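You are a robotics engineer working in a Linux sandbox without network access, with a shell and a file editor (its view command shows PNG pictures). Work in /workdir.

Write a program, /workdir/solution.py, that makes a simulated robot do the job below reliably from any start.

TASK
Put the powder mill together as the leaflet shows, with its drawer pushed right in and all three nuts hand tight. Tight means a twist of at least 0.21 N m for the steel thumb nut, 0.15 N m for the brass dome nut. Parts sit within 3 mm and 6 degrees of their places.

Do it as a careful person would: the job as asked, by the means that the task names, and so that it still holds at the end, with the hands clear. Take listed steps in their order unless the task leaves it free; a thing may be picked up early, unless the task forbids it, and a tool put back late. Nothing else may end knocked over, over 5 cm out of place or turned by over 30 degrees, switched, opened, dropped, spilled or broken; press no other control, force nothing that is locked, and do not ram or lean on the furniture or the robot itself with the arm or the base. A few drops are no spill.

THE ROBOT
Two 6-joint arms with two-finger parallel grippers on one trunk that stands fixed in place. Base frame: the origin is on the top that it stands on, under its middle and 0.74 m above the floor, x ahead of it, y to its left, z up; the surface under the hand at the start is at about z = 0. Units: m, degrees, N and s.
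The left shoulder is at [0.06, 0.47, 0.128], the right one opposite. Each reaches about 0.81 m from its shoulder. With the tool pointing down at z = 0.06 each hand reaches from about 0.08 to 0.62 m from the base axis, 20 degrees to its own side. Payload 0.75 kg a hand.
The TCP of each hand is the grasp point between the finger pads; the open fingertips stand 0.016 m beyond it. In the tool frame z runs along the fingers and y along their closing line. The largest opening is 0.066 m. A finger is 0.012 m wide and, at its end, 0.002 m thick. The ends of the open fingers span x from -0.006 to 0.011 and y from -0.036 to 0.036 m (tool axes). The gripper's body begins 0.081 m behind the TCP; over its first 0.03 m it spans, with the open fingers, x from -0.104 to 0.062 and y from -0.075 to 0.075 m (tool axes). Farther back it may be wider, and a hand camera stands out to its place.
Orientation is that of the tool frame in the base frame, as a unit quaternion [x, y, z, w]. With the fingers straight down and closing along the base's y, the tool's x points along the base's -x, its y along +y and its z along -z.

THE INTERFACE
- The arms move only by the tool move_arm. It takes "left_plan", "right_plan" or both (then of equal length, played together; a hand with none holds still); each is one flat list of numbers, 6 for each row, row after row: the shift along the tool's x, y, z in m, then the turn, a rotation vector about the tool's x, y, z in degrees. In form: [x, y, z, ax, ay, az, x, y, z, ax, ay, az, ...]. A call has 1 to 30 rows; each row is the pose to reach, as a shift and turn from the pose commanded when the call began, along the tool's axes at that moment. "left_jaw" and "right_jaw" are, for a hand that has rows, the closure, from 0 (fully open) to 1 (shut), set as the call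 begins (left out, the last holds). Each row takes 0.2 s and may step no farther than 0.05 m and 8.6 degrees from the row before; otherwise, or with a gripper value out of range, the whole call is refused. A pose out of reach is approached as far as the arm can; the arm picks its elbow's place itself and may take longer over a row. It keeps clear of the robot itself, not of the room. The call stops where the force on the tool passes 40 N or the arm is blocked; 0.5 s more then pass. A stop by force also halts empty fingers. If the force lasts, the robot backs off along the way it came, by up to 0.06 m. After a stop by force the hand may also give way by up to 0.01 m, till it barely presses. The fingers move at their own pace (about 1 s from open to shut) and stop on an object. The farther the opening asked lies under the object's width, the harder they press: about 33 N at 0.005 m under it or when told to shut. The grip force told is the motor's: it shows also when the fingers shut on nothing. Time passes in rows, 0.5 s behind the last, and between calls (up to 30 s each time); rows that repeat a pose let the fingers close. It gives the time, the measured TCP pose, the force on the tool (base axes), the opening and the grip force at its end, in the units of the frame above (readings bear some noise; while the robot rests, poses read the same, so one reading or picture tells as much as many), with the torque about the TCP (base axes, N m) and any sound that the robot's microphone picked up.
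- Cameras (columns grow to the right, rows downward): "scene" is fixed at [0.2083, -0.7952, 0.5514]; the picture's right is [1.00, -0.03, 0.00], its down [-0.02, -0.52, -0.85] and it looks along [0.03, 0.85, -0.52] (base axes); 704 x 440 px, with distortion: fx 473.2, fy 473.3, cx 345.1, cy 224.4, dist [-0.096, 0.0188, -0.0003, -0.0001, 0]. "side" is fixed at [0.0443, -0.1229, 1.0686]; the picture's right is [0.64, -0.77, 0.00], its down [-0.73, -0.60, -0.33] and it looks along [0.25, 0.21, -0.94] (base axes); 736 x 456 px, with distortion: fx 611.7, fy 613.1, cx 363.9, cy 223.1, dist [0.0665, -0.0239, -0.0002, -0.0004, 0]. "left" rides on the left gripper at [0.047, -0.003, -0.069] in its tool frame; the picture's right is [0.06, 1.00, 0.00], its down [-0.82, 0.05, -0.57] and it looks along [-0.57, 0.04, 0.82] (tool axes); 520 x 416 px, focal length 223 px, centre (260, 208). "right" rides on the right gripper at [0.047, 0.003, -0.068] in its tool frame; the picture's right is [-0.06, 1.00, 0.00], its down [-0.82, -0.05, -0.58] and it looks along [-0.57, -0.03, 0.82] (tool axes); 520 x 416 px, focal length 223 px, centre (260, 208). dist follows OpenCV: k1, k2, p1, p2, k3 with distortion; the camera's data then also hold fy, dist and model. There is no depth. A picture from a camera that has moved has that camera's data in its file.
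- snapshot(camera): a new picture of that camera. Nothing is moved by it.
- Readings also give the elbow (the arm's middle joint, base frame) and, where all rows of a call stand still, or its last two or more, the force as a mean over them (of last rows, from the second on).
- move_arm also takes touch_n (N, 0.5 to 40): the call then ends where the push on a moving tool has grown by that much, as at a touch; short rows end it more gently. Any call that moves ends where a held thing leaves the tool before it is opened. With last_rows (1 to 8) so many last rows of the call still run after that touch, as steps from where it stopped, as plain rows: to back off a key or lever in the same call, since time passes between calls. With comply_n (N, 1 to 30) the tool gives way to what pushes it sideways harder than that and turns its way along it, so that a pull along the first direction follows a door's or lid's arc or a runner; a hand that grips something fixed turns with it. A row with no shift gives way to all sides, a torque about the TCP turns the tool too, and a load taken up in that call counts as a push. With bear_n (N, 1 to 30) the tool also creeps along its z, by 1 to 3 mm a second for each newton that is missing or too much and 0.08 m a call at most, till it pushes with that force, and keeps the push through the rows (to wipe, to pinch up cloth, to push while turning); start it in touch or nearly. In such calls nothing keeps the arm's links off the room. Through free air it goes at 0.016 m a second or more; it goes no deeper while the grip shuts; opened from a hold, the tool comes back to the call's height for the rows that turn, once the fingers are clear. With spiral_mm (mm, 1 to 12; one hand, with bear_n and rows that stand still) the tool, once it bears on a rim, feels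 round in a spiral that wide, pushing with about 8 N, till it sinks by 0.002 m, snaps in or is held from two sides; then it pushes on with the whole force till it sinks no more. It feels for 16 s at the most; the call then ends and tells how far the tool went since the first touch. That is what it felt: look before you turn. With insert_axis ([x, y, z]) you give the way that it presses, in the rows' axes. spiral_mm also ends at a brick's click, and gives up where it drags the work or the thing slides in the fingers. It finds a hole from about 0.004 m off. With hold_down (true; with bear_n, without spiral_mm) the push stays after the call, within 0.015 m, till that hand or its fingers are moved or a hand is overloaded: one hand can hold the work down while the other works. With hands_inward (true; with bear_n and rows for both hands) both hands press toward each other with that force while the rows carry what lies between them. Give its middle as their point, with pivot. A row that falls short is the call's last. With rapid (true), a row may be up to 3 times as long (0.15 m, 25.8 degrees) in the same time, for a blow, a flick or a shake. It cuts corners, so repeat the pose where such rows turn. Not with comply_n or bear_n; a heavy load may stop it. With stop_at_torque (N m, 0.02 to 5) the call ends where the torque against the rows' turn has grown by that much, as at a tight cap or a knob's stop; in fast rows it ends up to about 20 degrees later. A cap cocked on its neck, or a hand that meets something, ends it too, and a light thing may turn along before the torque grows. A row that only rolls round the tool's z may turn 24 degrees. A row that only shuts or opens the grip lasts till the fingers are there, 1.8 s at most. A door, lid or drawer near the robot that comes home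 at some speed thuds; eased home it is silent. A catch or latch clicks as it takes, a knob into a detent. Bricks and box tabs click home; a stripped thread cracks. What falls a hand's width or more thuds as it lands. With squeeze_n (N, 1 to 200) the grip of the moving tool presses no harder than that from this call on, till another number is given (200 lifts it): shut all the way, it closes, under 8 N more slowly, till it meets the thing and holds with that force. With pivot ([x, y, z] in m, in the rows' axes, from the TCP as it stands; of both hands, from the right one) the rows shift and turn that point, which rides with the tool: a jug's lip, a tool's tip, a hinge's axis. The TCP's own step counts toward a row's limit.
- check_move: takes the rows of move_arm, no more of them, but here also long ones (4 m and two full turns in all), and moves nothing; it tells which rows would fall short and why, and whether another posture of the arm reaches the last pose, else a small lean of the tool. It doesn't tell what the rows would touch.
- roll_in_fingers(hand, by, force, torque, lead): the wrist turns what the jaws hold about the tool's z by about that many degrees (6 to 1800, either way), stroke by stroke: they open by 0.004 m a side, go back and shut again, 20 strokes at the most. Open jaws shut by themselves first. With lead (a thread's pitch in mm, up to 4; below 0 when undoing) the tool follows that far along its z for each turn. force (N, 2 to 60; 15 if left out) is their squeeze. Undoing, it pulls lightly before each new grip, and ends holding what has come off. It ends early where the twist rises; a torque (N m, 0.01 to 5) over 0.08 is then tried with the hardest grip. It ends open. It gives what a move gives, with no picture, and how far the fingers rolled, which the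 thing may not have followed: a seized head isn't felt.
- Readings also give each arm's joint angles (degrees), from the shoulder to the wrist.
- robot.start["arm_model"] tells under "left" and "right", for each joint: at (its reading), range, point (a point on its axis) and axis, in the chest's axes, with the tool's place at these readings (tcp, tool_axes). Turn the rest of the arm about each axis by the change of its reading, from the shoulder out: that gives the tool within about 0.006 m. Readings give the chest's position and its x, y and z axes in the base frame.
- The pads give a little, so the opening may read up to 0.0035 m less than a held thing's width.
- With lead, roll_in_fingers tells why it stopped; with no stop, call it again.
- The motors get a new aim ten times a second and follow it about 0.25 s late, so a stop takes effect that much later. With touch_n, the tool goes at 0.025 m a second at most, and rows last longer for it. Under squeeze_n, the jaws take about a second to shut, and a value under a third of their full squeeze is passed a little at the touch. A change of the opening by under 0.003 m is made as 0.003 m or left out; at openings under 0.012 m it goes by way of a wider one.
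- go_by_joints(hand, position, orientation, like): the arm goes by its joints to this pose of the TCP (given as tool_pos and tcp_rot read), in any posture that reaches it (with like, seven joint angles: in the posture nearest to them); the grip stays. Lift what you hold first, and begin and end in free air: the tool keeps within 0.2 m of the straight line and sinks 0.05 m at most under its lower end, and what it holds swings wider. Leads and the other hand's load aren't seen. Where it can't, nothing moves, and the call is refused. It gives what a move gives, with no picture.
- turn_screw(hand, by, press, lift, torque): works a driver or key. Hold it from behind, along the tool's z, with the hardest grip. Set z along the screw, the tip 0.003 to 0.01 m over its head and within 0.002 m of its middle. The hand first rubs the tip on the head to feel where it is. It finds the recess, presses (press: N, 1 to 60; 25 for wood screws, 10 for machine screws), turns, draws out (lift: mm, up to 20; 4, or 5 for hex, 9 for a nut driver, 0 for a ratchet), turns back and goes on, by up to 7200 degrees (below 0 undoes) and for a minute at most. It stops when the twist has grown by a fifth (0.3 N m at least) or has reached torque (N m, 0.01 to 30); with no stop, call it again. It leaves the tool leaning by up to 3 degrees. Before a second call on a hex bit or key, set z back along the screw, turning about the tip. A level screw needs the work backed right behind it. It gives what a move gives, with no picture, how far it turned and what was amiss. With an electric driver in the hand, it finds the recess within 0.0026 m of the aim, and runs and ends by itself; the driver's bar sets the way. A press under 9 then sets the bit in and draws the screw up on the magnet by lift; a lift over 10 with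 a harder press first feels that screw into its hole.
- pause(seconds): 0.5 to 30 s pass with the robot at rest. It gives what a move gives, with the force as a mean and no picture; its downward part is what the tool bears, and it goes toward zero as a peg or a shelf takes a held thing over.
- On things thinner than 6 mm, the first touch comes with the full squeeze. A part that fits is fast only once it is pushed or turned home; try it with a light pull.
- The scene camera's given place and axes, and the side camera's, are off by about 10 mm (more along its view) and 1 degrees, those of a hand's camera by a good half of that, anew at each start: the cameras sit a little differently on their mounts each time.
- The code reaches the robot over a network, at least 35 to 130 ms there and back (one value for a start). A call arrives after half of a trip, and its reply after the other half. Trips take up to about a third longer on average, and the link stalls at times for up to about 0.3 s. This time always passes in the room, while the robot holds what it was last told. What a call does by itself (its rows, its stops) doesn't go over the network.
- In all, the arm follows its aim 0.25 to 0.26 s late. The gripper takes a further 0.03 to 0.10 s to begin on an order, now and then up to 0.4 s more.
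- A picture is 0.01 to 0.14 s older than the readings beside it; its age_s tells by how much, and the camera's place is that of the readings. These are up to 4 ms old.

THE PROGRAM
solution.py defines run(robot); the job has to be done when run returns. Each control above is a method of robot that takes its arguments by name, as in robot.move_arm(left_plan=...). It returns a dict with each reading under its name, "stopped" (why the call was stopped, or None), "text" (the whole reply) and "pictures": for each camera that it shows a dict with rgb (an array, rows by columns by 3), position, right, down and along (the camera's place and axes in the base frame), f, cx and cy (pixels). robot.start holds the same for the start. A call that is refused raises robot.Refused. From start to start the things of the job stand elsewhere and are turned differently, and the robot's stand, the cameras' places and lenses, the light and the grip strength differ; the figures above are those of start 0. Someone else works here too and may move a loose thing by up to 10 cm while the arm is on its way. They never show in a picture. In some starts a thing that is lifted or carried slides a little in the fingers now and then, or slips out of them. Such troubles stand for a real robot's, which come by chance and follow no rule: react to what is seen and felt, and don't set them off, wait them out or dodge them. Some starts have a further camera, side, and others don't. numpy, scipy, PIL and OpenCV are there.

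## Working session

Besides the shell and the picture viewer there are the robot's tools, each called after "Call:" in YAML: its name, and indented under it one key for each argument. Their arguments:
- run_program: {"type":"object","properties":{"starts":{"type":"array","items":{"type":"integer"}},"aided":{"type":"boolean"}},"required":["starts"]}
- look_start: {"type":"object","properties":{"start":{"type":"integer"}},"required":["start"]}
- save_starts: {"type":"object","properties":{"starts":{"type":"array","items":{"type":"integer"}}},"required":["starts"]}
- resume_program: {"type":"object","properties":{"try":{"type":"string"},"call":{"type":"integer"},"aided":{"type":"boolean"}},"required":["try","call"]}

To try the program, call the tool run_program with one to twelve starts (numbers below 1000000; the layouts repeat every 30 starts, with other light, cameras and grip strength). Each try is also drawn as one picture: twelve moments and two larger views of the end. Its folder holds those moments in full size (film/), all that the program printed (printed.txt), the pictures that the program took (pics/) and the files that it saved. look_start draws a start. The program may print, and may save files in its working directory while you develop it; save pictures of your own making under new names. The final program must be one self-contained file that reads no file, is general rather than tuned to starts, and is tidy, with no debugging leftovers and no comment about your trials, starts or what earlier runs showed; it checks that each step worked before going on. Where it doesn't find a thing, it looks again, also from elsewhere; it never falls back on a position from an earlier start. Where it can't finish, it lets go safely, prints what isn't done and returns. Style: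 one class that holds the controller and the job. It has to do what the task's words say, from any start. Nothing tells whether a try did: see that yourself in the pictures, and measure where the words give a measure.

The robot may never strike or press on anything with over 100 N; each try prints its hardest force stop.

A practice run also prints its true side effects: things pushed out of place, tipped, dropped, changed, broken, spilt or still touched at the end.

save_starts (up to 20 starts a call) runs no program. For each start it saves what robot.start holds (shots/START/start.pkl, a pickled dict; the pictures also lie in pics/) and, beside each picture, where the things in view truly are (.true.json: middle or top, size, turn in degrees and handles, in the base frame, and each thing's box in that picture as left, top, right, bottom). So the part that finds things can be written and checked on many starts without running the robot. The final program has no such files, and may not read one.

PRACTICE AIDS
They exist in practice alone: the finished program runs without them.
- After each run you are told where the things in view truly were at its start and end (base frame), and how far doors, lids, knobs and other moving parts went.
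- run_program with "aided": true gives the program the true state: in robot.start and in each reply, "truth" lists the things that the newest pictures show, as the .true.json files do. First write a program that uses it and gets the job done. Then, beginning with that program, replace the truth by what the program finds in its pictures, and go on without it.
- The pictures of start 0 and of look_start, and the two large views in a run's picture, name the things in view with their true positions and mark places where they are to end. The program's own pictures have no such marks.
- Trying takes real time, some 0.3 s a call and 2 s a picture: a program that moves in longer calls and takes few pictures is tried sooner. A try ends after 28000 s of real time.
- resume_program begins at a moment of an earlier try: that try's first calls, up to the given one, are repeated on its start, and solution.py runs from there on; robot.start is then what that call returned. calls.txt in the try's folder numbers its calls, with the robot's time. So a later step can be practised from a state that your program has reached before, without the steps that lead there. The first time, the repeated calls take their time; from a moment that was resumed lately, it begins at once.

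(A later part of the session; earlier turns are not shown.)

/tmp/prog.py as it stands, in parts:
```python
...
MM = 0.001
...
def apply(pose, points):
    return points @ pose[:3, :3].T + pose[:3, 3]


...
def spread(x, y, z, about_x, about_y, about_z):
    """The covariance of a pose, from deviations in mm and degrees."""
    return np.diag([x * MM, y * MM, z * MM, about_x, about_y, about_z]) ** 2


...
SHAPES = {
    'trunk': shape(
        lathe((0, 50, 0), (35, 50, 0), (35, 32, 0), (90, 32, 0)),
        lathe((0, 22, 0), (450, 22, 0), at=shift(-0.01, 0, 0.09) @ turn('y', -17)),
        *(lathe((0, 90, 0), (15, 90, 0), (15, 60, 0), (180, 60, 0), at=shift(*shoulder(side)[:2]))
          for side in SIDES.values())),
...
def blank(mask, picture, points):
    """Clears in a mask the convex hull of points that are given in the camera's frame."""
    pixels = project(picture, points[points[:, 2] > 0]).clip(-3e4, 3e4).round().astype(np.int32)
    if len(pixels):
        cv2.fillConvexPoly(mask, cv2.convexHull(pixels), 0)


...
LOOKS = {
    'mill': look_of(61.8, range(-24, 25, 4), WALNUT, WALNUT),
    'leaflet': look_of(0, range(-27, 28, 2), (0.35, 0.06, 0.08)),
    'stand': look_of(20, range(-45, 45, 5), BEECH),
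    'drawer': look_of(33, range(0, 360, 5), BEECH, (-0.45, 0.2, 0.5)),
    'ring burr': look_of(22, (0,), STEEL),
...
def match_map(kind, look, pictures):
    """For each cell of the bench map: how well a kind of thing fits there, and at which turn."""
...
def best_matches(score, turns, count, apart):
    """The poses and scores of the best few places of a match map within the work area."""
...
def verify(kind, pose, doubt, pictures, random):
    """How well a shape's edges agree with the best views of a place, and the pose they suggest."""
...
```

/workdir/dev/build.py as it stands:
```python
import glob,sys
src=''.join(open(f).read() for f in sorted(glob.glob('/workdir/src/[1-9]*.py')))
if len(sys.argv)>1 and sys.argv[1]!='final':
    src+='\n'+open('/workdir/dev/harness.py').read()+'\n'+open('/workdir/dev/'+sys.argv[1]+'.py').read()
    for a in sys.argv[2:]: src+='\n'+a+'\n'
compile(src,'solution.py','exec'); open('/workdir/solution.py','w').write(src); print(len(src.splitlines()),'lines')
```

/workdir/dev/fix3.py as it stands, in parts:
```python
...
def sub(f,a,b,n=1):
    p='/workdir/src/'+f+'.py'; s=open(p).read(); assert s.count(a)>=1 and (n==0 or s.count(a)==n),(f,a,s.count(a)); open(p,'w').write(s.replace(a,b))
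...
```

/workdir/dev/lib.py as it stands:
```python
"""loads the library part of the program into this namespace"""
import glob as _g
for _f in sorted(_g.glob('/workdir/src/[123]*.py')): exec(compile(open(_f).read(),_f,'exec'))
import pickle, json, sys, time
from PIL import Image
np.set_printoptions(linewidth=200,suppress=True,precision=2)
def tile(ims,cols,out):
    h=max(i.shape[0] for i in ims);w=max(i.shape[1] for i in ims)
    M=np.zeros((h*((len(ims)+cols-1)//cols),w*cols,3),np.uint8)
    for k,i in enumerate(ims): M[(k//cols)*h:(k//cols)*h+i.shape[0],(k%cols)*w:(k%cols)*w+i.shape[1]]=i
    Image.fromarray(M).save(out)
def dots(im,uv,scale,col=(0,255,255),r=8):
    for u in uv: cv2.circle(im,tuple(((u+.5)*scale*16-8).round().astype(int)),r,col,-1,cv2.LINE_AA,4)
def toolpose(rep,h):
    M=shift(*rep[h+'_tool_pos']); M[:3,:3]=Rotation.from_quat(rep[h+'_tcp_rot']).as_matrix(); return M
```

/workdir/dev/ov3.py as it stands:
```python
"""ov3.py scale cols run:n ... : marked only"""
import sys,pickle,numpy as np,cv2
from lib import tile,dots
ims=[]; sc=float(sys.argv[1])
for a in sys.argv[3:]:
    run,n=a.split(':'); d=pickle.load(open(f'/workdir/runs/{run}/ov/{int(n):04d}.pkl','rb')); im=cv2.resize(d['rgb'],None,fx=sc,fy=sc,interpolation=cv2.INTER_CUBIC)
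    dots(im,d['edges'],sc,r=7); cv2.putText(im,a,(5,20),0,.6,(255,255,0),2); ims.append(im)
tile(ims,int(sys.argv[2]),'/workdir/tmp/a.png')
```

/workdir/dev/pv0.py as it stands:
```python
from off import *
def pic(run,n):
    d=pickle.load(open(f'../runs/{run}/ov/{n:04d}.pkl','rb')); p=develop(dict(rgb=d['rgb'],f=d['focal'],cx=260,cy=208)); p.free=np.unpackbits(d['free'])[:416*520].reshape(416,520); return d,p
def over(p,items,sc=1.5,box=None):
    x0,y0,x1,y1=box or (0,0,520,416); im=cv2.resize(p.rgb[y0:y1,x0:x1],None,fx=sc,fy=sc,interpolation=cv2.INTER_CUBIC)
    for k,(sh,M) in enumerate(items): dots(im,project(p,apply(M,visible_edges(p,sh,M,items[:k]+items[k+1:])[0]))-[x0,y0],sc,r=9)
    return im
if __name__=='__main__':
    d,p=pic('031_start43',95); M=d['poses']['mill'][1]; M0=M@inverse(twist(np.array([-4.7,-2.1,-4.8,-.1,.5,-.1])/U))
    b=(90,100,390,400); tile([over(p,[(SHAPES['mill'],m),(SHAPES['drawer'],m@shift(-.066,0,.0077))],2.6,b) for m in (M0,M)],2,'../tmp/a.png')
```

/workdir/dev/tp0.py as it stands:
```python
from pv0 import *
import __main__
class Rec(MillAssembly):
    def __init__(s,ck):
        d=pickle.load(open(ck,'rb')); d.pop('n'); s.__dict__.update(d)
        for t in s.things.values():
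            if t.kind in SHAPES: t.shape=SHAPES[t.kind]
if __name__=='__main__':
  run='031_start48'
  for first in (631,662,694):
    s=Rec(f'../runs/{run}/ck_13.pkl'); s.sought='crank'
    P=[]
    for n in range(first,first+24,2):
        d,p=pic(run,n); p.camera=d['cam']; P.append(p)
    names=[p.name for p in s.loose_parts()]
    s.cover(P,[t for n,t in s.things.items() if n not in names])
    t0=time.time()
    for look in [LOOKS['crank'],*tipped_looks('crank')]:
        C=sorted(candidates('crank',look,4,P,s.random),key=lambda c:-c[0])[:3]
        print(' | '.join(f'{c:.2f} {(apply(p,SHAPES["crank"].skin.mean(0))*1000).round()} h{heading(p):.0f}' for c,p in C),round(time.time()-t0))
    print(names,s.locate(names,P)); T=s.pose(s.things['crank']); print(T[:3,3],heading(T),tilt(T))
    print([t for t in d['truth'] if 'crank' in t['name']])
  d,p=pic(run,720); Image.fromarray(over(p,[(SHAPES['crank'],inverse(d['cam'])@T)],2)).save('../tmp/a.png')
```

```bash
cd /workdir/runs/038_start90; awk '/===== tighten the thumb nut 1/,/===== tighten the thumb nut 2/' log.txt | grep -E "twist|DRAWN|=====|CONFIRM|regrip" | awk '/twist/{printf "%s ", $2; last=$0; next} {if(last) print "   |" substr(last,15); last=""; print substr($0,1,70)}' | head -90
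```

```text
===== tighten the thumb nut 1 # 557
   regrip w 0.0269 true [ -0.7  51.8 149. ] y136 t0 est [  0.  52. 149
0.00    | wound 159 w 0.0265 tcp [ -0.4  52.8 168.4]
   regrip w 0.0269 true [ -0.7  51.8 148. ] y-178 t0 est [ -0.  52. 14
0.06    | wound 159 w 0.0269 tcp [ -0.2  52.3 167.6]
   regrip w 0.0271 true [ -0.7  51.8 147. ] y-138 t0 est [ -0.   52.  
0.02    | wound 159 w 0.0262 tcp [  0.2  52.  165.7]
   regrip w 0.0269 true [ -0.7  51.8 146. ] y-87 t0 est [ -0.   52.  1
0.03    | wound 159 w 0.0267 tcp [ -0.1  52.2 164.4]
   regrip w 0.0271 true [ -0.7  51.8 145. ] y-50 t0 est [  0.   52.  1
0.05    | wound 159 w 0.0271 tcp [ -0.7  52.7 163.4]
   regrip w 0.0265 true [ -0.7  51.8 144. ] y-9 t0 est [  0.   52.  14
0.05    | wound 159 w 0.0265 tcp [ -0.7  52.8 162.9]
   regrip w 0.0271 true [ -0.7  51.8 143. ] y34 t0 est [  0.   52.  14
0.05 0.14 0.20 0.29 0.37 0.32 0.29    | wound 141 w 0.0271 tcp [  2.2  51.  162.1]
  DRAWN [0.27 0.33] idle 0.04
   regrip w 0.0271 true [ -0.7  51.8 142. ] y126 t0 est [  0.  52. 142
0.19 0.12 0.09 0.04 0.19 0.27 0.22    | wound -103 w 0.0269 tcp [  3.2  54.3 163.7]
  DRAWN [0.18 0.22] idle 0.04
   regrip w 0.0271 true [ -0.7  51.8 142. ] y126 t0 est [  0.  52. 142
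0.07 0.11 0.22 0.26 0.19 0.14 0.08 0.05 0.24    | wound -111 w 0.0265 tcp [  2.6  54.7 161.6]
  DRAWN [0.2  0.22] idle 0.04
   regrip w 0.0271 true [ -0.7  51.8 142. ] y126 t0 est [  0.  52. 142
0.07 0.09 0.21 0.25 0.20 0.17 0.11 0.08 0.24 0.28    | wound -105 w 0.0267 tcp [  3.1  54.8 161.9]
  DRAWN [0.21 0.24] idle 0.04
   regrip w 0.0271 true [ -0.7  51.8 142. ] y125 t0 est [  0.  52. 142
0.13 0.24 0.27 0.21 0.21 0.19 0.11 0.10 0.28 0.27 0.25    | wound -101 w 0.0271 tcp [  3.2  54.5 162.6]
  DRAWN [0.23 0.23] idle 0.04
   regrip w 0.0271 true [ -0.7  51.8 142. ] y127 t0 est [  0.  52. 142
0.14 0.14 0.25 0.22 0.21 0.06 0.08 0.05    | wound -116 w 0.0265 tcp [  2.5  55.3 162.2]
  DRAWN [0.17 0.2 ] idle 0.04
   regrip w 0.0271 true [ -0.7  51.8 142. ] y127 t0 est [  0.  52. 142
0.13 0.12 0.23 0.13 0.16 0.11 0.10 0.09 0.34 0.23 0.17 0.14    | wound -95 w 0.0271 tcp [  2.8  54.2 163.3]
  DRAWN [0.19 0.3 ] idle 0.04
  CONFIRM thumb nut 1 true [ -0.7  51.8 142. ] y127 t0 est [ -0.  52. 
===== tighten the thumb nut 2 # 736
```

```bash
cd /workdir/dev; python - <<'EOF'
from fix3 import sub
sub('40_state', '''        Returns the state that this suggests, and how well the edges then agree.
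        """
''', '''        Returns the state that this suggests, and how well the edges then agree. A mere glimpse
        of the mill isn't used, as it would mislead the arms.
        """
        fewest = 60 if thing.name == 'mill' else 12
''')
sub('40_state', 'len(points) < 12', 'len(points) < fewest', 2)
sub('70_handle', 'near=2.5 * MM', 'near=3 * MM')
sub('70_handle', 'near + 0.2 * MM * count', 'near + 0.15 * MM * count')
EOF
python build.py t12 "MAXCALLS=1400"
```

```text
2070 lines
```

Call:
run_program:
  starts: [80,81,82,83,84,85,86,87,88,89,92,93]
  aided: true

```text
start 80: the program ran to its end; ended at 515 s after 241 calls; force stops 0; side effects: none; picture: runs/039_start80/film.png
truly, at the start (base frame, m): powder drawer middle [0.206, -0.108, 0.017], turned -74.0 degrees; ring burr middle [0.156, -0.04, 0.011], turned 172.0 degrees; burr spindle middle [0.33, 0.022, 0.078], turned -78.0 degrees; brass hopper middle [0.402, -0.069, 0.027], turned 102.0 degrees; green bridge bar middle [0.274, -0.406, 0.006], turned -155.0 degrees; cream spacer collar middle [0.192, -0.286, 0.009], turned 120.0 degrees; red crank middle [0.444, -0.277, 0.022], turned -107.0 degrees; steel thumb nut middle [0.402, -0.404, 0.007], turned -46.0 degrees; steel thumb nut middle [0.512, -0.423, 0.007], turned 135.0 degrees; brass dome nut middle [0.569, -0.476, 0.011], turned 159.0 degrees; mould leaflet middle [0.434, 0.489, 0.133], turned -78.0 degrees; pale mould half middle [0.223, 0.266, 0.023], turned 17.0 degrees; dark mould half middle [0.15, 0.608, 0.023], turned 8.0 degrees; piercing pin middle [0.191, 0.714, 0.042], turned -78.0 degrees; red spring clip middle [0.28, 0.186, 0.016], turned -83.0 degrees; mill leaflet middle [0.614, -0.156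, 0.133], turned -79.0 degrees
truly, at the end (base frame, m): powder drawer middle [0.206, -0.108, 0.017], turned -74.0 degrees; ring burr middle [0.156, -0.04, 0.011], turned 172.0 degrees; burr spindle middle [0.33, 0.022, 0.078], turned -78.0 degrees; brass hopper middle [0.402, -0.069, 0.027], turned 102.0 degrees; green bridge bar middle [0.274, -0.406, 0.006], turned -155.0 degrees; cream spacer collar middle [0.192, -0.286, 0.009], turned 120.0 degrees; red crank middle [0.444, -0.277, 0.022], turned -107.0 degrees; steel thumb nut middle [0.402, -0.404, 0.007], turned -46.0 degrees; steel thumb nut middle [0.512, -0.423, 0.007], turned 135.0 degrees; brass dome nut middle [0.569, -0.476, 0.011], turned 159.0 degrees; mould leaflet middle [0.434, 0.489, 0.133], turned -78.0 degrees; dark mould half middle [0.15, 0.608, 0.023], turned 8.0 degrees; pale mould half middle [0.223, 0.266, 0.023], turned 17.0 degrees; piercing pin middle [0.191, 0.714, 0.042], turned -78.0 degrees; piercing pin middle [0.153, 0.706, 0.042], turned -78.0 degrees; piercing pin middle [0.116, 0.698, 0.042], turned -78.0 degrees
#106 look over the bench: not seen: thumb nut 2
#133 look over the bench: not seen: thumb nut 2
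#159 look over the bench: not seen: thumb nut 2
#186 look over the bench: not seen: thumb nut 2
#212 look over the bench: not seen: thumb nut 2
#239 look over the bench: not seen: thumb nut 2
calls 241 steps 1 wall 975 cpu 238 {'go_by_joints': (20, 209), 'snapshot': (110, 77), 'move_arm': (111, 295)}

start 81: the program ran to its end; ended at 1058 s after 717 calls; force stops 0; side effects: none; picture: runs/039_start81/film.png
truly, at the start (base frame, m): powder drawer middle [0.224, 0.119, 0.017], turned 39.0 degrees; ring burr middle [0.533, 0.253, 0.011], turned -45.0 degrees; burr spindle middle [0.397, 0.258, 0.078], turned -92.0 degrees; brass hopper middle [0.458, -0.029, 0.027], turned 80.0 degrees; green bridge bar middle [0.361, -0.342, 0.006], turned -131.0 degrees; cream spacer collar middle [0.105, -0.022, 0.009], turned -106.0 degrees; red crank middle [0.148, -0.26, 0.022], turned 39.0 degrees; steel thumb nut middle [0.417, -0.125, 0.007], turned -12.0 degrees; steel thumb nut middle [0.292, -0.149, 0.007], turned -90.0 degrees; brass dome nut middle [0.458, -0.199, 0.011], turned 114.0 degrees; mill leaflet middle [0.629, -0.021, 0.133], turned -93.0 degrees
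truly, at the end (base frame, m): powder drawer middle [0.328, -0.013, 0.025], turned -92.0 degrees; ring burr middle [0.346, -0.015, 0.073], turned -108.0 degrees; burr spindle middle [0.345, -0.015, 0.12], turned 21.0 degrees; brass hopper middle [0.346, -0.014, 0.097], turned 130.0 degrees; green bridge bar middle [0.345, -0.014, 0.136], turned 88.0 degrees; cream spacer collar middle [0.345, -0.015, 0.151], turned 101.0 degrees; red crank middle [0.311, -0.032, 0.183], turned -153.0 degrees; steel thumb nut middle [0.343, -0.067, 0.149], turned 43.0 degrees; steel thumb nut middle [0.347, 0.037, 0.149], turned -75.0 degrees; brass dome nut middle [0.345, -0.015, 0.189], turned -149.0 degrees; pale mould half middle [0.353, 0.52, 0.023], turned 3.0 degrees; red spring clip middle [0.389, 0.428, 0.016], turned -97.0 degrees; mould leaflet middle [0.613, 0.684, 0.133], turned -92.0 degrees
calls 717 steps 18 wall 1918 cpu 67 {'go_by_joints': (26, 43), 'snapshot': (136, 109), 'move_arm': (555, 1564)}

start 82: the program ran to its end; ended at 924 s after 692 calls; force stops 0; side effects: none; picture: runs/039_start82/film.png
truly, at the start (base frame, m): powder drawer middle [0.257, 0.174, 0.017], turned -154.0 degrees; ring burr middle [0.117, 0.027, 0.011], turned -3.0 degrees; burr spindle middle [0.338, 0.267, 0.078], turned -88.0 degrees; brass hopper middle [0.184, 0.337, 0.027], turned -125.0 degrees; green bridge bar middle [0.088, -0.102, 0.006], turned 0.0 degrees; cream spacer collar middle [0.47, -0.29, 0.009], turned 122.0 degrees; red crank middle [0.199, -0.368, 0.022], turned 45.0 degrees; steel thumb nut middle [0.215, -0.117, 0.007], turned 19.0 degrees; steel thumb nut middle [0.37, -0.231, 0.007], turned 179.0 degrees; brass dome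 nut middle [0.558, -0.301, 0.011], turned -130.0 degrees; mill leaflet middle [0.511, 0.049, 0.133], turned -98.0 degrees
truly, at the end (base frame, m): powder drawer middle [0.289, -0.009, 0.025], turned -89.0 degrees; ring burr middle [0.306, -0.01, 0.073], turned -32.0 degrees; burr spindle middle [0.306, -0.009, 0.12], turned -92.0 degrees; brass hopper middle [0.307, -0.01, 0.097], turned 46.0 degrees; green bridge bar middle [0.306, -0.008, 0.136], turned -88.0 degrees; cream spacer collar middle [0.306, -0.009, 0.151], turned 150.0 degrees; red crank middle [0.273, -0.029, 0.182], turned -148.0 degrees; steel thumb nut middle [0.304, 0.043, 0.149], turned 14.0 degrees; steel thumb nut middle [0.308, -0.061, 0.149], turned -107.0 degrees; brass dome nut middle [0.305, -0.009, 0.189], turned -148.0 degrees; red spring clip middle [0.318, 0.437, 0.016], turned -93.0 degrees; pale mould half middle [0.276, 0.526, 0.023], turned 7.0 degrees; red spring clip middle [0.223, 0.434, 0.016], turned -81.0 degrees; mould leaflet middle [0.523, 0.708, 0.133], turned -88.0 degrees
calls 692 steps 18 wall 1702 cpu 68 {'go_by_joints': (16, 27), 'snapshot': (143, 96), 'move_arm': (533, 1376)}

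start 83: the program ran to its end; ended at 976 s after 698 calls; force stops 0; side effects: none; picture: runs/039_start83/film.png
truly, at the start (base frame, m): powder drawer middle [0.151, 0.01, 0.017], turned 17.0 degrees; ring burr middle [0.089, 0.194, 0.011], turned 95.0 degrees; burr spindle middle [0.357, 0.227, 0.078], turned -93.0 degrees; brass hopper middle [0.366, 0.122, 0.027], turned -94.0 degrees; green bridge bar middle [0.386, -0.013, 0.006], turned 100.0 degrees; cream spacer collar middle [0.143, -0.118, 0.009], turned -45.0 degrees; red crank middle [0.42, -0.305, 0.022], turned -70.0 degrees; steel thumb nut middle [0.285, -0.246, 0.007], turned -20.0 degrees; steel thumb nut middle [0.264, -0.358, 0.007], turned 147.0 degrees; brass dome nut middle [0.256, -0.43, 0.011], turned 60.0 degrees; mill leaflet middle [0.582, -0.059, 0.133], turned -93.0 degrees; red spring clip middle [0.255, 0.402, 0.016], turned -86.0 degrees; red spring clip middle [0.35, 0.397, 0.016], turned -98.0 degrees
truly, at the end (base frame, m): powder drawer middle [0.287, -0.046, 0.025], turned -92.0 degrees; ring burr middle [0.304, -0.046, 0.073], turned 106.0 degrees; burr spindle middle [0.303, -0.046, 0.12], turned -156.0 degrees; brass hopper middle [0.304, -0.047, 0.097], turned -5.0 degrees; green bridge bar middle [0.304, -0.046, 0.136], turned -93.0 degrees; cream spacer collar middle [0.304, -0.046, 0.151], turned -82.0 degrees; red crank middle [0.27, -0.064, 0.182], turned -152.0 degrees; steel thumb nut middle [0.306, 0.006, 0.149], turned -13.0 degrees; steel thumb nut middle [0.302, -0.098, 0.149], turned 161.0 degrees; brass dome nut middle [0.303, -0.046, 0.189], turned 20.0 degrees; pale mould half middle [0.315, 0.489, 0.023], turned 2.0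 degrees; red spring clip middle [0.255, 0.402, 0.016], turned -86.0 degrees; red spring clip middle [0.35, 0.397, 0.016], turned -98.0 degrees; mould leaflet middle [0.576, 0.652, 0.133], turned -93.0 degrees
#219 put in the bridge bar: the bridge bar is not where it was
calls 698 steps 18 wall 1718 cpu 85 {'go_by_joints': (16, 31), 'snapshot': (158, 113), 'move_arm': (524, 1361)}

start 84: the program ran to its end; ended at 936 s after 669 calls; force stops 0; side effects: none; picture: runs/039_start84/film.png
truly, at the start (base frame, m): powder drawer middle [0.237, -0.034, 0.017], turned -14.0 degrees; ring burr middle [0.13, -0.054, 0.011], turned 171.0 degrees; burr spindle middle [0.322, 0.115, 0.078], turned -80.0 degrees; brass hopper middle [0.435, 0.193, 0.027], turned -114.0 degrees; green bridge bar middle [0.34, -0.483, 0.006], turned 16.0 degrees; cream spacer collar middle [0.182, -0.183, 0.009], turned -131.0 degrees; red crank middle [0.446, -0.365, 0.022], turned 122.0 degrees; steel thumb nut middle [0.438, -0.181, 0.007], turned 39.0 degrees; steel thumb nut middle [0.371, -0.349, 0.007], turned 103.0 degrees; brass dome nut middle [0.39, -0.527, 0.011], turned 119.0 degrees; mould leaflet middle [0.444, 0.577, 0.133], turned -80.0 degrees; pale mould half middle [0.224, 0.362, 0.023], turned 15.0 degrees; red spring clip middle [0.278, 0.28, 0.016], turned -85.0 degrees; red spring clip middle [0.185, 0.264, 0.016], turned -73.0 degrees; mill leaflet middle [0.603, -0.116, 0.133], turned -80.0 degrees; dark mould half middle [0.165, 0.708, 0.023], turned 6.0 degrees
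truly, at the end (base frame, m): powder drawer middle [0.311, -0.165, 0.025], turned -80.0 degrees; ring burr middle [0.328, -0.163, 0.073], turned 166.0 degrees; burr spindle middle [0.328, -0.163, 0.12], turned 157.0 degrees; brass hopper middle [0.329, -0.163, 0.097], turned -129.0 degrees; green bridge bar middle [0.328, -0.163, 0.136], turned 99.0 degrees; cream spacer collar middle [0.328, -0.163, 0.151], turned -109.0 degrees; red crank middle [0.299, -0.189, 0.182], turned -138.0 degrees; steel thumb nut middle [0.32, -0.112, 0.149], turned -75.0 degrees; steel thumb nut middle [0.337, -0.214, 0.149], turned 159.0 degrees; brass dome nut middle [0.327, -0.164, 0.189], turned 113.0 degrees; mould leaflet middle [0.444, 0.577, 0.133], turned -80.0 degrees; pale mould half middle [0.224, 0.362, 0.023], turned 15.0 degrees; red spring clip middle [0.278, 0.28, 0.016], turned -85.0 degrees; red spring clip middle [0.185, 0.264, 0.016], turned -73.0 degrees; dark mould half middle [0.165, 0.708, 0.023], turned 6.0 degrees
calls 669 steps 18 wall 1729 cpu 72 {'go_by_joints': (16, 28), 'snapshot': (143, 101), 'move_arm': (510, 1391)}

start 85: the program ran to its end; ended at 1168 s after 814 calls; force stops 0; side effects: none; picture: runs/039_start85/film.png
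truly, at the start (base frame, m): powder drawer middle [0.207, 0.06, 0.017], turned -85.0 degrees; ring burr middle [0.314, 0.347, 0.011], turned -80.0 degrees; burr spindle middle [0.363, 0.235, 0.078], turned -91.0 degrees; brass hopper middle [0.428, 0.001, 0.027], turned 65.0 degrees; green bridge bar middle [0.415, -0.256, 0.006], turned 97.0 degrees; cream spacer collar middle [0.381, -0.426, 0.009], turned -77.0 degrees; red crank middle [0.126, -0.117, 0.022], turned -38.0 degrees; steel thumb nut middle [0.245, -0.156, 0.007], turned 9.0 degrees; steel thumb nut middle [0.423, -0.117, 0.007], turned 72.0 degrees; brass dome nut middle [0.267, -0.368, 0.011], turned -26.0 degrees; mill leaflet middle [0.605, -0.035, 0.133], turned -91.0 degrees; red spring clip middle [0.256, 0.407, 0.016], turned -84.0 degrees; red spring clip middle [0.351, 0.405, 0.016], turned -96.0 degrees
truly, at the end (base frame, m): powder drawer middle [0.302, -0.038, 0.025], turned -91.0 degrees; ring burr middle [0.32, -0.04, 0.073], turned 73.0 degrees; burr spindle middle [0.319, -0.039, 0.12], turned 145.0 degrees; brass hopper middle [0.32, -0.04, 0.097], turned 98.0 degrees; green bridge bar middle [0.319, -0.039, 0.136], turned 89.0 degrees; cream spacer collar middle [0.319, -0.039, 0.151], turned -23.0 degrees; red crank middle [0.286, -0.059, 0.182], turned -150.0 degrees; steel thumb nut middle [0.32, 0.013, 0.149], turned 22.0 degrees; steel thumb nut middle [0.319, -0.091, 0.149], turned 145.0 degrees; brass dome nut middle [0.318, -0.04, 0.189], turned 95.0 degrees; pale mould half middle [0.313, 0.496, 0.023], turned 4.0 degrees; red spring clip middle [0.256, 0.407, 0.016], turned -84.0 degrees; red spring clip middle [0.351, 0.405, 0.016], turned -96.0 degrees;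 mould leaflet middle [0.568, 0.667, 0.133], turned -91.0 degrees
#224 put in the hopper: the hopper is not where it was
calls 814 steps 18 wall 2058 cpu 123 {'go_by_joints': (22, 42), 'snapshot': (169, 122), 'move_arm': (623, 1629)}

start 86: the program ran to its end; ended at 982 s after 753 calls; force stops 0; side effects: none; picture: runs/039_start86/film.png
truly, at the start (base frame, m): powder drawer middle [0.153, -0.115, 0.017], turned 99.0 degrees; ring burr middle [0.436, 0.081, 0.011], turned 139.0 degrees; burr spindle middle [0.341, 0.112, 0.078], turned -81.0 degrees; brass hopper middle [0.281, -0.028, 0.027], turned 72.0 degrees; green bridge bar middle [0.184, -0.314, 0.006], turned 65.0 degrees; cream spacer collar middle [0.375, -0.382, 0.009], turned 1.0 degrees; red crank middle [0.474, -0.147, 0.022], turned -55.0 degrees; steel thumb nut middle [0.268, -0.264, 0.007], turned 149.0 degrees; steel thumb nut middle [0.283, -0.35, 0.007], turned -117.0 degrees; brass dome nut middle [0.488, -0.514, 0.011], turned -108.0 degrees; mould leaflet middle [0.466, 0.573, 0.133], turned -81.0 degrees; pale mould half middle [0.245, 0.359, 0.023], turned 14.0 degrees; red spring clip middle [0.298, 0.277, 0.016], turned -86.0 degrees; red spring clip middle [0.204, 0.261, 0.016], turned -74.0 degrees; dark mould half middle [0.187, 0.705, 0.023], turned 5.0 degrees; piercing pin middle [0.232, 0.808, 0.042], turned -81.0 degrees
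truly, at the end (base frame, m): powder drawer middle [0.33, -0.168, 0.025], turned -81.0 degrees; ring burr middle [0.346, -0.166, 0.073], turned 72.0 degrees; burr spindle middle [0.346, -0.166, 0.12], turned 155.0 degrees; brass hopper middle [0.347, -0.166, 0.097], turned 72.0 degrees; green bridge bar middle [0.347, -0.166, 0.136], turned 99.0 degrees; cream spacer collar middle [0.347, -0.166, 0.151], turned 36.0 degrees; red crank middle [0.318, -0.19, 0.183], turned -139.0 degrees; steel thumb nut middle [0.338, -0.115, 0.149], turned -12.0 degrees; steel thumb nut middle [0.355, -0.217, 0.149], turned -92.0 degrees; brass dome nut middle [0.346, -0.166, 0.189], turned -157.0 degrees; mould leaflet middle [0.466, 0.573, 0.133], turned -81.0 degrees; pale mould half middle [0.245, 0.359, 0.023], turned 14.0 degrees; red spring clip middle [0.298, 0.277, 0.016], turned -86.0 degrees; red spring clip middle [0.204, 0.261, 0.016], turned -74.0 degrees; dark mould half middle [0.187, 0.705, 0.023], turned 5.0 degrees; piercing pin middle [0.232, 0.808, 0.042], turned -81.0 degrees
calls 753 steps 18 wall 1858 cpu 77 {'go_by_joints': (20, 30), 'snapshot': (154, 104), 'move_arm': (579, 1509)}

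start 87: the program ran to its end; ended at 1238 s after 887 calls; force stops 0; side effects: none; picture: runs/039_start87/film.png
truly, at the start (base frame, m): powder drawer middle [0.197, 0.171, 0.017], turned -84.0 degrees; ring burr middle [0.208, -0.048, 0.011], turned 20.0 degrees; burr spindle middle [0.384, 0.288, 0.078], turned -90.0 degrees; brass hopper middle [0.438, 0.089, 0.027], turned -127.0 degrees; green bridge bar middle [0.378, -0.321, 0.006], turned 21.0 degrees; cream spacer collar middle [0.217, -0.308, 0.009], turned -132.0 degrees; red crank middle [0.394, -0.137, 0.022], turned -178.0 degrees; steel thumb nut middle [0.223, 0.033, 0.007], turned 101.0 degrees; steel thumb nut middle [0.188, -0.196, 0.007], turned -46.0 degrees; brass dome nut middle [0.483, -0.201, 0.011], turned 8.0 degrees; mill leaflet middle [0.624, 0.041, 0.133], turned -89.0 degrees; red spring clip middle [0.275, 0.458, 0.016], turned -83.0 degrees
truly, at the end (base frame, m): powder drawer middle [0.325, 0.014, 0.025], turned -90.0 degrees; ring burr middle [0.343, 0.013, 0.073], turned -12.0 degrees; burr spindle middle [0.342, 0.013, 0.12], turned -153.0 degrees; brass hopper middle [0.343, 0.012, 0.097], turned -164.0 degrees; green bridge bar middle [0.343, 0.013, 0.136], turned -90.0 degrees; cream spacer collar middle [0.343, 0.013, 0.151], turned 76.0 degrees; red crank middle [0.309, -0.006, 0.182], turned -150.0 degrees; steel thumb nut middle [0.342, -0.039, 0.149], turned -92.0 degrees; steel thumb nut middle [0.342, 0.065, 0.149], turned 155.0 degrees; brass dome nut middle [0.342, 0.013, 0.189], turned 76.0 degrees; red spring clip middle [0.275, 0.458, 0.016], turned -83.0 degrees; red spring clip middle [0.37, 0.458, 0.016], turned -95.0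 degrees; pale mould half middle [0.332, 0.548, 0.023], turned 5.0 degrees; mould leaflet middle [0.586, 0.721, 0.133], turned -90.0 degrees
#95 start the drawer: the drawer slipped out of the fingers
#126 start the drawer: the drawer is not where it was
#266 put in the spindle: the spindle slipped out of the fingers
calls 887 steps 18 wall 2101 cpu 133 {'go_by_joints': (24, 34), 'snapshot': (192, 123), 'move_arm': (671, 1664)}

start 88: the program ran to its end; ended at 1204 s after 834 calls; force stops 0; side effects: none; picture: runs/039_start88/film.png
truly, at the start (base frame, m): powder drawer middle [0.202, 0.163, 0.017], turned -176.0 degrees; ring burr middle [0.216, 0.28, 0.011], turned 5.0 degrees; burr spindle middle [0.384, 0.255, 0.078], turned -100.0 degrees; brass hopper middle [0.353, 0.16, 0.027], turned -177.0 degrees; green bridge bar middle [0.094, -0.22, 0.006], turned 100.0 degrees; cream spacer collar middle [0.232, -0.364, 0.009], turned -15.0 degrees; red crank middle [0.328, -0.158, 0.022], turned -94.0 degrees; steel thumb nut middle [0.121, -0.019, 0.007], turned -101.0 degrees; steel thumb nut middle [0.256, -0.189, 0.007], turned 32.0 degrees; brass dome nut middle [0.148, -0.371, 0.011], turned -140.0 degrees; mill leaflet middle [0.507, -0.072, 0.133], turned -101.0 degrees; red spring clip middle [0.306, 0.442, 0.016], turned -93.0 degrees; red spring clip middle [0.4, 0.425, 0.016], turned -105.0 degrees
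truly, at the end (base frame, m): powder drawer middle [0.278, -0.004, 0.025], turned -101.0 degrees; ring burr middle [0.295, -0.009, 0.073], turned -4.0 degrees; burr spindle middle [0.294, -0.008, 0.12], turned -167.0 degrees; brass hopper middle [0.295, -0.009, 0.097], turned -78.0 degrees; green bridge bar middle [0.295, -0.008, 0.136], turned 80.0 degrees; cream spacer collar middle [0.294, -0.008, 0.151], turned -2.0 degrees; red crank middle [0.258, -0.02, 0.183], turned -161.0 degrees; steel thumb nut middle [0.304, 0.043, 0.149], turned -121.0 degrees; steel thumb nut middle [0.285, -0.06, 0.149], turned 72.0 degrees; brass dome nut middle [0.294, -0.008, 0.189], turned -57.0 degrees; red spring clip middle [0.306, 0.442, 0.016], turned -93.0 degrees; pale mould half middle [0.378, 0.52, 0.023], turned -5.0 degrees; red spring clip middle [0.4, 0.425, 0.016], turned -105.0 degrees; mould leaflet middle [0.658, 0.647, 0.133], turned -100.0 degrees
calls 834 steps 18 wall 2230 cpu 72 {'go_by_joints': (32, 61), 'snapshot': (147, 103), 'move_arm': (655, 1850)}

start 89: the program ran to its end; ended at 1046 s after 769 calls; force stops 0; side effects: none; picture: runs/039_start89/film.png
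truly, at the start (base frame, m): powder drawer middle [0.114, -0.094, 0.017], turned -121.0 degrees; ring burr middle [0.209, -0.26, 0.011], turned 38.0 degrees; burr spindle middle [0.316, 0.106, 0.078], turned -78.0 degrees; brass hopper middle [0.338, 0.013, 0.027], turned 154.0 degrees; green bridge bar middle [0.273, -0.432, 0.006], turned -37.0 degrees; cream spacer collar middle [0.412, -0.178, 0.009], turned 119.0 degrees; red crank middle [0.452, -0.52, 0.022], turned 108.0 degrees; steel thumb nut middle [0.414, -0.299, 0.007], turned 89.0 degrees; steel thumb nut middle [0.316, -0.327, 0.007], turned -58.0 degrees; brass dome nut middle [0.476, -0.374, 0.011], turned -150.0 degrees; mould leaflet middle [0.417, 0.574, 0.133], turned -78.0 degrees; pale mould half middle [0.207, 0.349, 0.023], turned 17.0 degrees; red spring clip middle [0.265, 0.269, 0.016], turned -83.0 degrees; mill leaflet middle [0.585, -0.127, 0.133], turned -82.0 degrees; red spring clip middle [0.172, 0.249, 0.016], turned -71.0 degrees; dark mould half middle [0.131, 0.691, 0.023], turned 8.0 degrees
truly, at the end (base frame, m): powder drawer middle [0.319, -0.174, 0.025], turned -78.0 degrees; ring burr middle [0.336, -0.171, 0.073], turned 52.0 degrees; burr spindle middle [0.336, -0.172, 0.12], turned 158.0 degrees; brass hopper middle [0.335, -0.171, 0.097], turned 141.0 degrees; green bridge bar middle [0.336, -0.171, 0.136], turned 102.0 degrees; cream spacer collar middle [0.336, -0.172, 0.151], turned -31.0 degrees; red crank middle [0.307, -0.198, 0.182], turned -137.0 degrees; steel thumb nut middle [0.347, -0.222, 0.149], turned 159.0 degrees; steel thumb nut middle [0.325, -0.12, 0.149], turned -52.0 degrees; brass dome nut middle [0.335, -0.172, 0.189], turned -138.0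 degrees; mould leaflet middle [0.417, 0.574, 0.133], turned -78.0 degrees; pale mould half middle [0.207, 0.349, 0.023], turned 17.0 degrees; red spring clip middle [0.265, 0.269, 0.016], turned -83.0 degrees; red spring clip middle [0.172, 0.249, 0.016], turned -71.0 degrees; dark mould half middle [0.131, 0.691, 0.023], turned 8.0 degrees; piercing pin middle [0.171, 0.796, 0.042], turned -78.0 degrees
#62 start the drawer: the drawer slipped out of the fingers
#299 put in the thumb nut 1: the thumb nut 1 is not where it was
calls 769 steps 18 wall 1910 cpu 112 {'go_by_joints': (24, 39), 'snapshot': (175, 122), 'move_arm': (570, 1510)}

start 92: the program ran to its end; ended at 1097 s after 796 calls; force stops 1, the hardest at 40 N; side effects: none; picture: runs/039_start92/film.png
truly, at the start (base frame, m): powder drawer middle [0.134, -0.027, 0.017], turned -61.0 degrees; ring burr middle [0.322, 0.042, 0.011], turned -147.0 degrees; burr spindle middle [0.346, 0.176, 0.078], turned -86.0 degrees; brass hopper middle [0.44, 0.283, 0.027], turned -1.0 degrees; green bridge bar middle [0.207, -0.223, 0.006], turned -48.0 degrees; cream spacer collar middle [0.15, -0.13, 0.009], turned -96.0 degrees; red crank middle [0.415, -0.107, 0.022], turned -105.0 degrees; steel thumb nut middle [0.287, -0.193, 0.007], turned 0.0 degrees; steel thumb nut middle [0.323, -0.239, 0.007], turned 173.0 degrees; brass dome nut middle [0.4, -0.298, 0.011], turned 16.0 degrees; mould leaflet middle [0.511, 0.625, 0.133], turned -86.0 degrees; pale mould half middle [0.273, 0.432, 0.023], turned 9.0 degrees; red spring clip middle [0.318, 0.345, 0.016], turned -91.0 degrees; red spring clip middle [0.224, 0.338, 0.016], turned -79.0 degrees; mill leaflet middle [0.603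, -0.105, 0.133], turned -87.0 degrees; dark mould half middle [0.245, 0.781, 0.023], turned 0.0 degrees
truly, at the end (base frame, m): powder drawer middle [0.31, -0.101, 0.025], turned -86.0 degrees; ring burr middle [0.328, -0.1, 0.073], turned -157.0 degrees; burr spindle middle [0.328, -0.101, 0.12], turned -150.0 degrees; brass hopper middle [0.328, -0.1, 0.097], turned -175.0 degrees; green bridge bar middle [0.328, -0.1, 0.136], turned -86.0 degrees; cream spacer collar middle [0.328, -0.1, 0.151], turned -139.0 degrees; red crank middle [0.297, -0.123, 0.183], turned -144.0 degrees; steel thumb nut middle [0.324, -0.049, 0.149], turned -12.0 degrees; steel thumb nut middle [0.332, -0.153, 0.149], turned -114.0 degrees; brass dome nut middle [0.328, -0.101, 0.189], turned 106.0 degrees; pale mould half middle [0.273, 0.432, 0.023], turned 9.0 degrees; red spring clip middle [0.318, 0.345, 0.016], turned -91.0 degrees; red spring clip middle [0.224, 0.338, 0.016], turned -79.0 degrees; mould leaflet middle [0.511, 0.625, 0.133], turned -86.0 degrees; dark mould half middle [0.245, 0.781, 0.023], turned 0.0 degrees
#53 start the drawer: the right arm fell short: stopped in row 1 (right hand): the force on the tool passed its limit at 40 N (
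calls 796 steps 18 wall 1969 cpu 98 {'go_by_joints': (22, 33), 'snapshot': (170, 117), 'move_arm': (604, 1579)}

start 93: the program ran to its end; ended at 1111 s after 768 calls; force stops 0; side effects: none; picture: runs/039_start93/film.png
truly, at the start (base frame, m): powder drawer middle [0.261, 0.203, 0.017], turned 86.0 degrees; ring burr middle [0.134, 0.069, 0.011], turned 157.0 degrees; burr spindle middle [0.387, 0.267, 0.078], turned -103.0 degrees; brass hopper middle [0.391, 0.17, 0.027], turned 1.0 degrees; green bridge bar middle [0.108, -0.282, 0.006], turned -171.0 degrees; cream spacer collar middle [0.134, -0.062, 0.009], turned -133.0 degrees; red crank middle [0.304, -0.135, 0.022], turned 88.0 degrees; steel thumb nut middle [0.207, -0.112, 0.007], turned 10.0 degrees; steel thumb nut middle [0.242, -0.207, 0.007], turned -23.0 degrees; brass dome nut middle [0.119, -0.195, 0.011], turned 35.0 degrees; mill leaflet middle [0.559, -0.055, 0.133], turned -103.0 degrees
truly, at the end (base frame, m): powder drawer middle [0.27, 0.012, 0.025], turned -103.0 degrees; ring burr middle [0.286, 0.007, 0.073], turned 143.0 degrees; burr spindle middle [0.286, 0.008, 0.12], turned 13.0 degrees; brass hopper middle [0.287, 0.007, 0.097], turned 150.0 degrees; green bridge bar middle [0.286, 0.008, 0.136], turned 77.0 degrees; cream spacer collar middle [0.286, 0.008, 0.151], turned -162.0 degrees; red crank middle [0.25, -0.004, 0.182], turned -162.0 degrees; steel thumb nut middle [0.275, -0.043, 0.149], turned -167.0 degrees; steel thumb nut middle [0.298, 0.058, 0.149], turned -179.0 degrees; brass dome nut middle [0.285, 0.008, 0.189], turned 84.0 degrees; red spring clip middle [0.318, 0.457, 0.016], turned -96.0 degrees; pale mould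 half middle [0.392, 0.532, 0.023], turned -8.0 degrees; red spring clip middle [0.41, 0.436, 0.016], turned -108.0 degrees
calls 768 steps 18 wall 2064 cpu 74 {'go_by_joints': (26, 42), 'snapshot': (153, 116), 'move_arm': (589, 1686)}
```

```bash
cd /workdir/runs; grep -E "located" 039_start80/log.txt | cut -c1-330 | head -4; cat ../src/35_map.py; awk '/===== start the drawer/,/located/' 039_start92/log.txt | cut -c1-200 | head -30; grep -h "located" 0*_start50/log.txt | cut -c1-330 | head -2
```

```text
 located stand[328.  23.] drawer[ 214. -106.] ring burr[154. -41.] hopper[402. -68.] bridge bar[ 275. -407.] thumb nut 2[ 403. -404.] collar[ 193. -287.] crank[ 456. -240.] dome nut[ 572. -475.] missing ['thumb nut 1']
 located stand[328.  23.] drawer[ 214. -107.] ring burr[154. -41.] hopper[402. -68.] bridge bar[ 275. -406.] thumb nut 1[ 403. -402.] collar[ 193. -287.] crank[ 456. -239.] dome nut[ 572. -475.] missing ['thumb nut 2']
 located stand[327.  24.] drawer[ 213. -106.] ring burr[154. -40.] hopper[401. -68.] bridge bar[ 275. -406.] thumb nut 1[ 404. -403.] collar[ 193. -286.] crank[ 456. -239.] dome nut[ 572. -474.] missing ['thumb nut 2']
 located stand[327.  23.] drawer[ 214. -105.] ring burr[154. -40.] hopper[401. -67.] bridge bar[ 275. -406.] thumb nut 1[ 403. -402.] collar[ 193. -287.] crank[ 456. -239.] dome nut[ 572. -474.] missing ['thumb nut 2']

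# ---------------------------------------------------------------------------- the bench map

CELL = 2 * MM
MAP_CORNER = np.array([-0.16, -0.8])
MAP_SIZE = (500, 800)
MARGINS = (2 * MM, 4 * MM, 8 * MM, 14 * MM, 22 * MM)


def cells(points):
    index = np.clip(((points[..., :2] - MAP_CORNER) / CELL).astype(int), 0, np.array(MAP_SIZE) - 1)
    return index[..., 0], index[..., 1]


def disc(radius):
    size = 2 * round(radius / CELL) + 1
    return cv2.getStructuringElement(cv2.MORPH_ELLIPSE, (size, size))


def grown(relief):
    """A height map, grown sideways by each of the margins."""
    return [cv2.dilate(relief, disc(margin)) for margin in MARGINS]


def clearance(reliefs, points):
    """The widest of the margins that the points keep from everything on the bench."""
    index, kept = cells(points), 0.0
    for margin, relief in zip(MARGINS, reliefs):
        if np.any(points[:, 2] < relief[index]):
            break
        kept = margin
    return kept

===== start the drawer # 28
 take bridge bar right pinch [0. 0. 6.] cost 0.0+0.9+0.0
  #30 fit bridge bar True a=[0.53 0.53] d=[ 1.2 -0.2 -0.1  0.   0.  -0. ]
    settle 2 err [ 0.  -0.  -1.6] rot 0.5 elbow 131
  #33 fit bridge bar True a=[0.54 0.54] d=[ 0.1 -0.5  0.2 -0.  -0.  -0.1]
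    settle 1 err [ 0.2  0.4 -0.1] rot 0.3 elbow 131
  taken w 0.0214 true [-125.5 -113.4    0. ] y-53 t0 est [-130.  -113.9    0. ] y-53 t0.0
  #37 fit bridge bar True a=[0.72] d=[ 0.4  0.   0.4  0.1 -0.6 -0.2]
     load true [-126.6 -114.3   27. ] y-53 t0 est [-130.3 -115.6   27.4] y-53 t0.8 w 0.0214
  #40 fit bridge bar True a=[0.69] d=[-0.  -0.   0.1  0.  -0.1 -0. ]
     load true [-153.6 -128.5   24. ] y176 t0 est [-158.2 -128.    26.1] y176 t0.4 w 0.0214
    settle 5 err [-0.2 -0.5 -1.2] rot 0.9 elbow 136
  #46 fit bridge bar True a=[0.62 0.62 0.62] d=[ 0.  -0.   0.1  0.  -0.  -0. ]
     load true [-153.7 -129.5   14. ] y177 t1 est [-159.3 -128.9   16.2] y177 t0.5 w 0.0214
  press left 1.4 F [-1.1, 0.8, 31.2] off [-0.6 -1.5  1.4 -0.4 -0.   0.5]
  #52 fit bridge bar True a=[0.67] d=[ 0.1  0.1 -0.   0.2  0.1  0.5]
     load true [-152.5 -127.5    0. ] y177 t0 est [-158.  -127.4    1.3] y177 t0.2 w 0.0216
  let go bridge bar w 0.0216
  #53 move_arm {'stopped': 'stopped in row 1 (right hand): the force on the tool passed its limit at 40 N (the readings are from after the stop); the commanded pose is now the measured one'}
!! #53 start the drawer: the right arm fell short: stopped in row 1 (right hand): the force on the tool passed its limit at 40 N (the readings are from after the stop); the commanded pose is now the m
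start the drawer: the right arm fell short: stopped in row 1 (right hand): the force on the tool passed its limit at 40 N (the readings are from after the stop); the commanded pose is now the measured
 located drawer[143. -22.] ring burr[323.  43.] hopper[441. 285.] bridge bar[ 182. -238.] thumb nut 1[ 288. -192.] thumb nut 2[ 324. -238.] collar[ 151. -128.] crank[426. -70.] dome nut[ 400. -298.] m
 located stand[328.  24.] drawer[ 214. -106.] ring burr[154. -40.] hopper[401. -67.] bridge bar[ 275. -406.] thumb nut 1[ 514. -421.] thumb nut 2[ 404. -403.] collar[ 193. -287.] crank[ 456. -239.] dome nut[ 572. -473.] missing []
```

```bash
cd /workdir/dev; ls ../runs/039_start80/ov | head -14 | tr '\n' ' '; python ov3.py 1 3 $(ls ../runs/039_start80/ov | head -6 | sed 's/.pkl//; s/^/039_start80:/')
```

```text
0006.pkl 0008.pkl 0010.pkl 0012.pkl 0014.pkl 0016.pkl 0018.pkl 0020.pkl 0022.pkl 0024.pkl 0026.pkl 0028.pkl 0032.pkl 0034.pkl 
```

View /workdir/tmp/a.png

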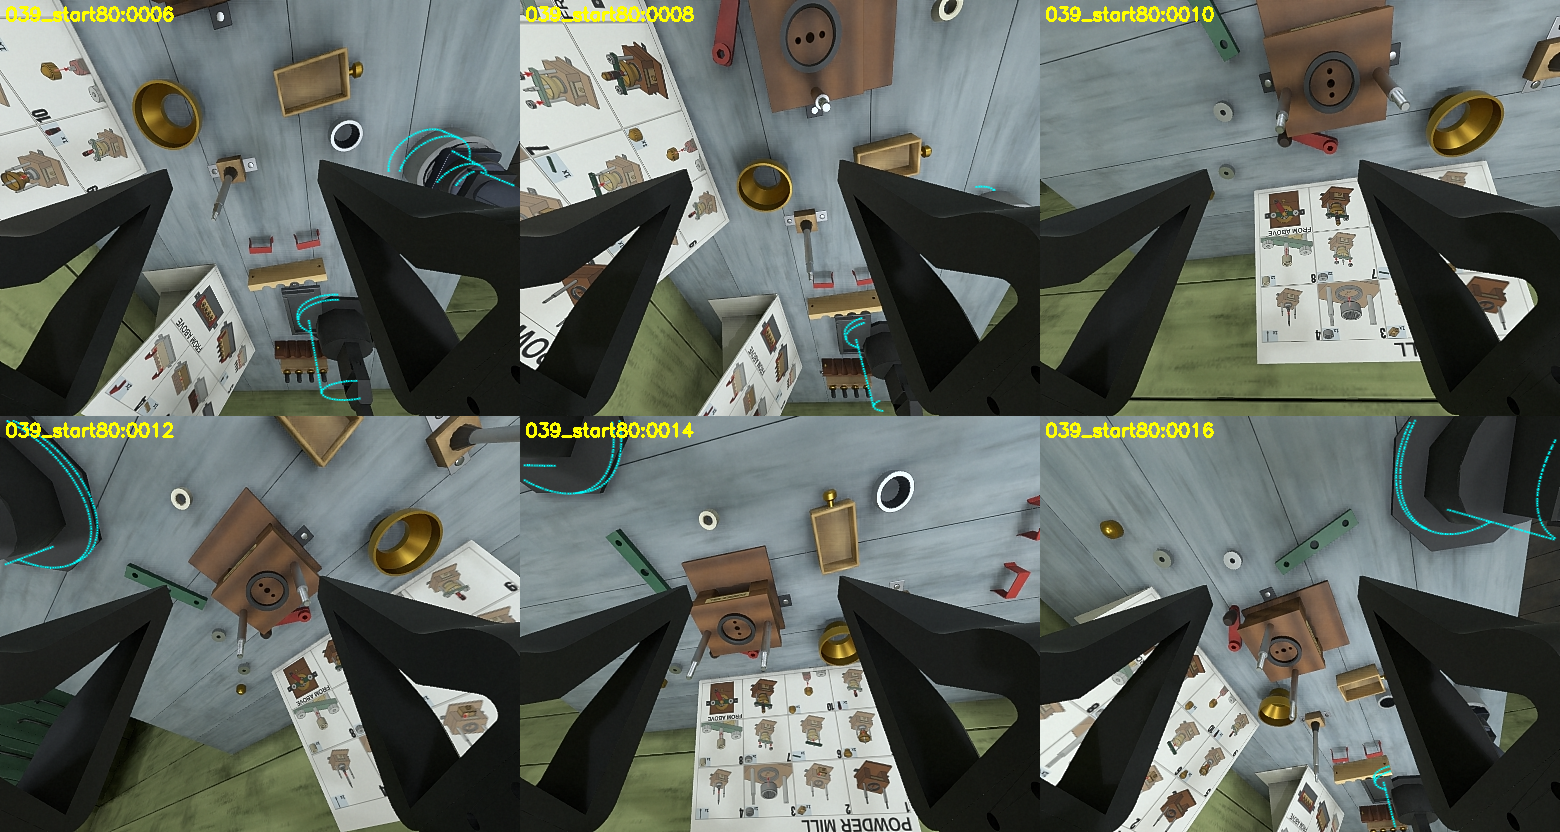

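```bash
cd /workdir/dev; cat > sv9.py <<'EOF'
from tp0 import *
import os
run=sys.argv[1]; kind=sys.argv[2]; A=sorted(int(f[:4]) for f in os.listdir(f'../runs/{run}/ov')); rng=np.random.default_rng(0)
for k in (1,2,3):
    P=[]
    for n in A[12*k:12*k+12]:
        d,p=pic(run,n); p.camera=d['cam']; P.append(p)
        for name,(kd,M) in d['poses'].items():
            if kd in('trunk','mill','leaflet'):
                for solid in SHAPES[kd].solids: blank(p.free,p,apply(M,np.vstack(solid.skin)[::7]))
    look=LOOKS[kind]
    for place,match in best_matches(*match_map(kind,look,P),9,.02):
        a,pose=verify(kind,place,spread(2.5,2.5,0,0,0,0),P,rng); print(f'{(pose[:2,3]*1000).round()} m{match:.2f} a{a:.2f} s{match*a*a:.3f}',end=' | ')
    print()
EOF
python sv9.py 039_start80 'thumb nut'
```

```text
[ 403. -402.] m0.75 a0.66 s0.327 | [ 192. -288.] m0.54 a0.68 s0.251 | [192. 324.] m0.41 a0.35 s0.050 | [296.  11.] m0.39 a0.35 s0.047 | [153. -46.] m0.39 a0.48 s0.090 | [359.  39.] m0.37 a0.23 s0.019 | [  80. -212.] m0.35 a0.11 s0.004 | [ 513. -423.] m0.35 a0.60 s0.124 | [ 303. -349.] m0.33 a0.23 s0.017 | 
[ 404. -403.] m0.71 a0.67 s0.320 | [ 193. -288.] m0.56 a0.64 s0.230 | [194. 325.] m0.41 a0.37 s0.056 | [292.  22.] m0.40 a0.33 s0.044 | [153. -44.] m0.38 a0.48 s0.090 | [357.  36.] m0.37 a0.26 s0.025 | [ 514. -421.] m0.35 a0.62 s0.135 | [ 302. -176.] m0.32 a0.18 s0.010 | [ 266. -361.] m0.32 a0.17 s0.009 | 
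[ 404. -402.] m0.75 a0.69 s0.355 | [ 192. -287.] m0.56 a0.69 s0.265 | [193. 322.] m0.43 a0.32 s0.044 | [294.  19.] m0.42 a0.39 s0.064 | [155. -45.] m0.40 a0.44 s0.077 | [358.  38.] m0.40 a0.28 s0.031 | [ 514. -421.] m0.38 a0.64 s0.153 | [ 179. -524.] m0.32 a0.15 s0.007 | [ 300. -352.] m0.32 a0.25 s0.019 | 
```

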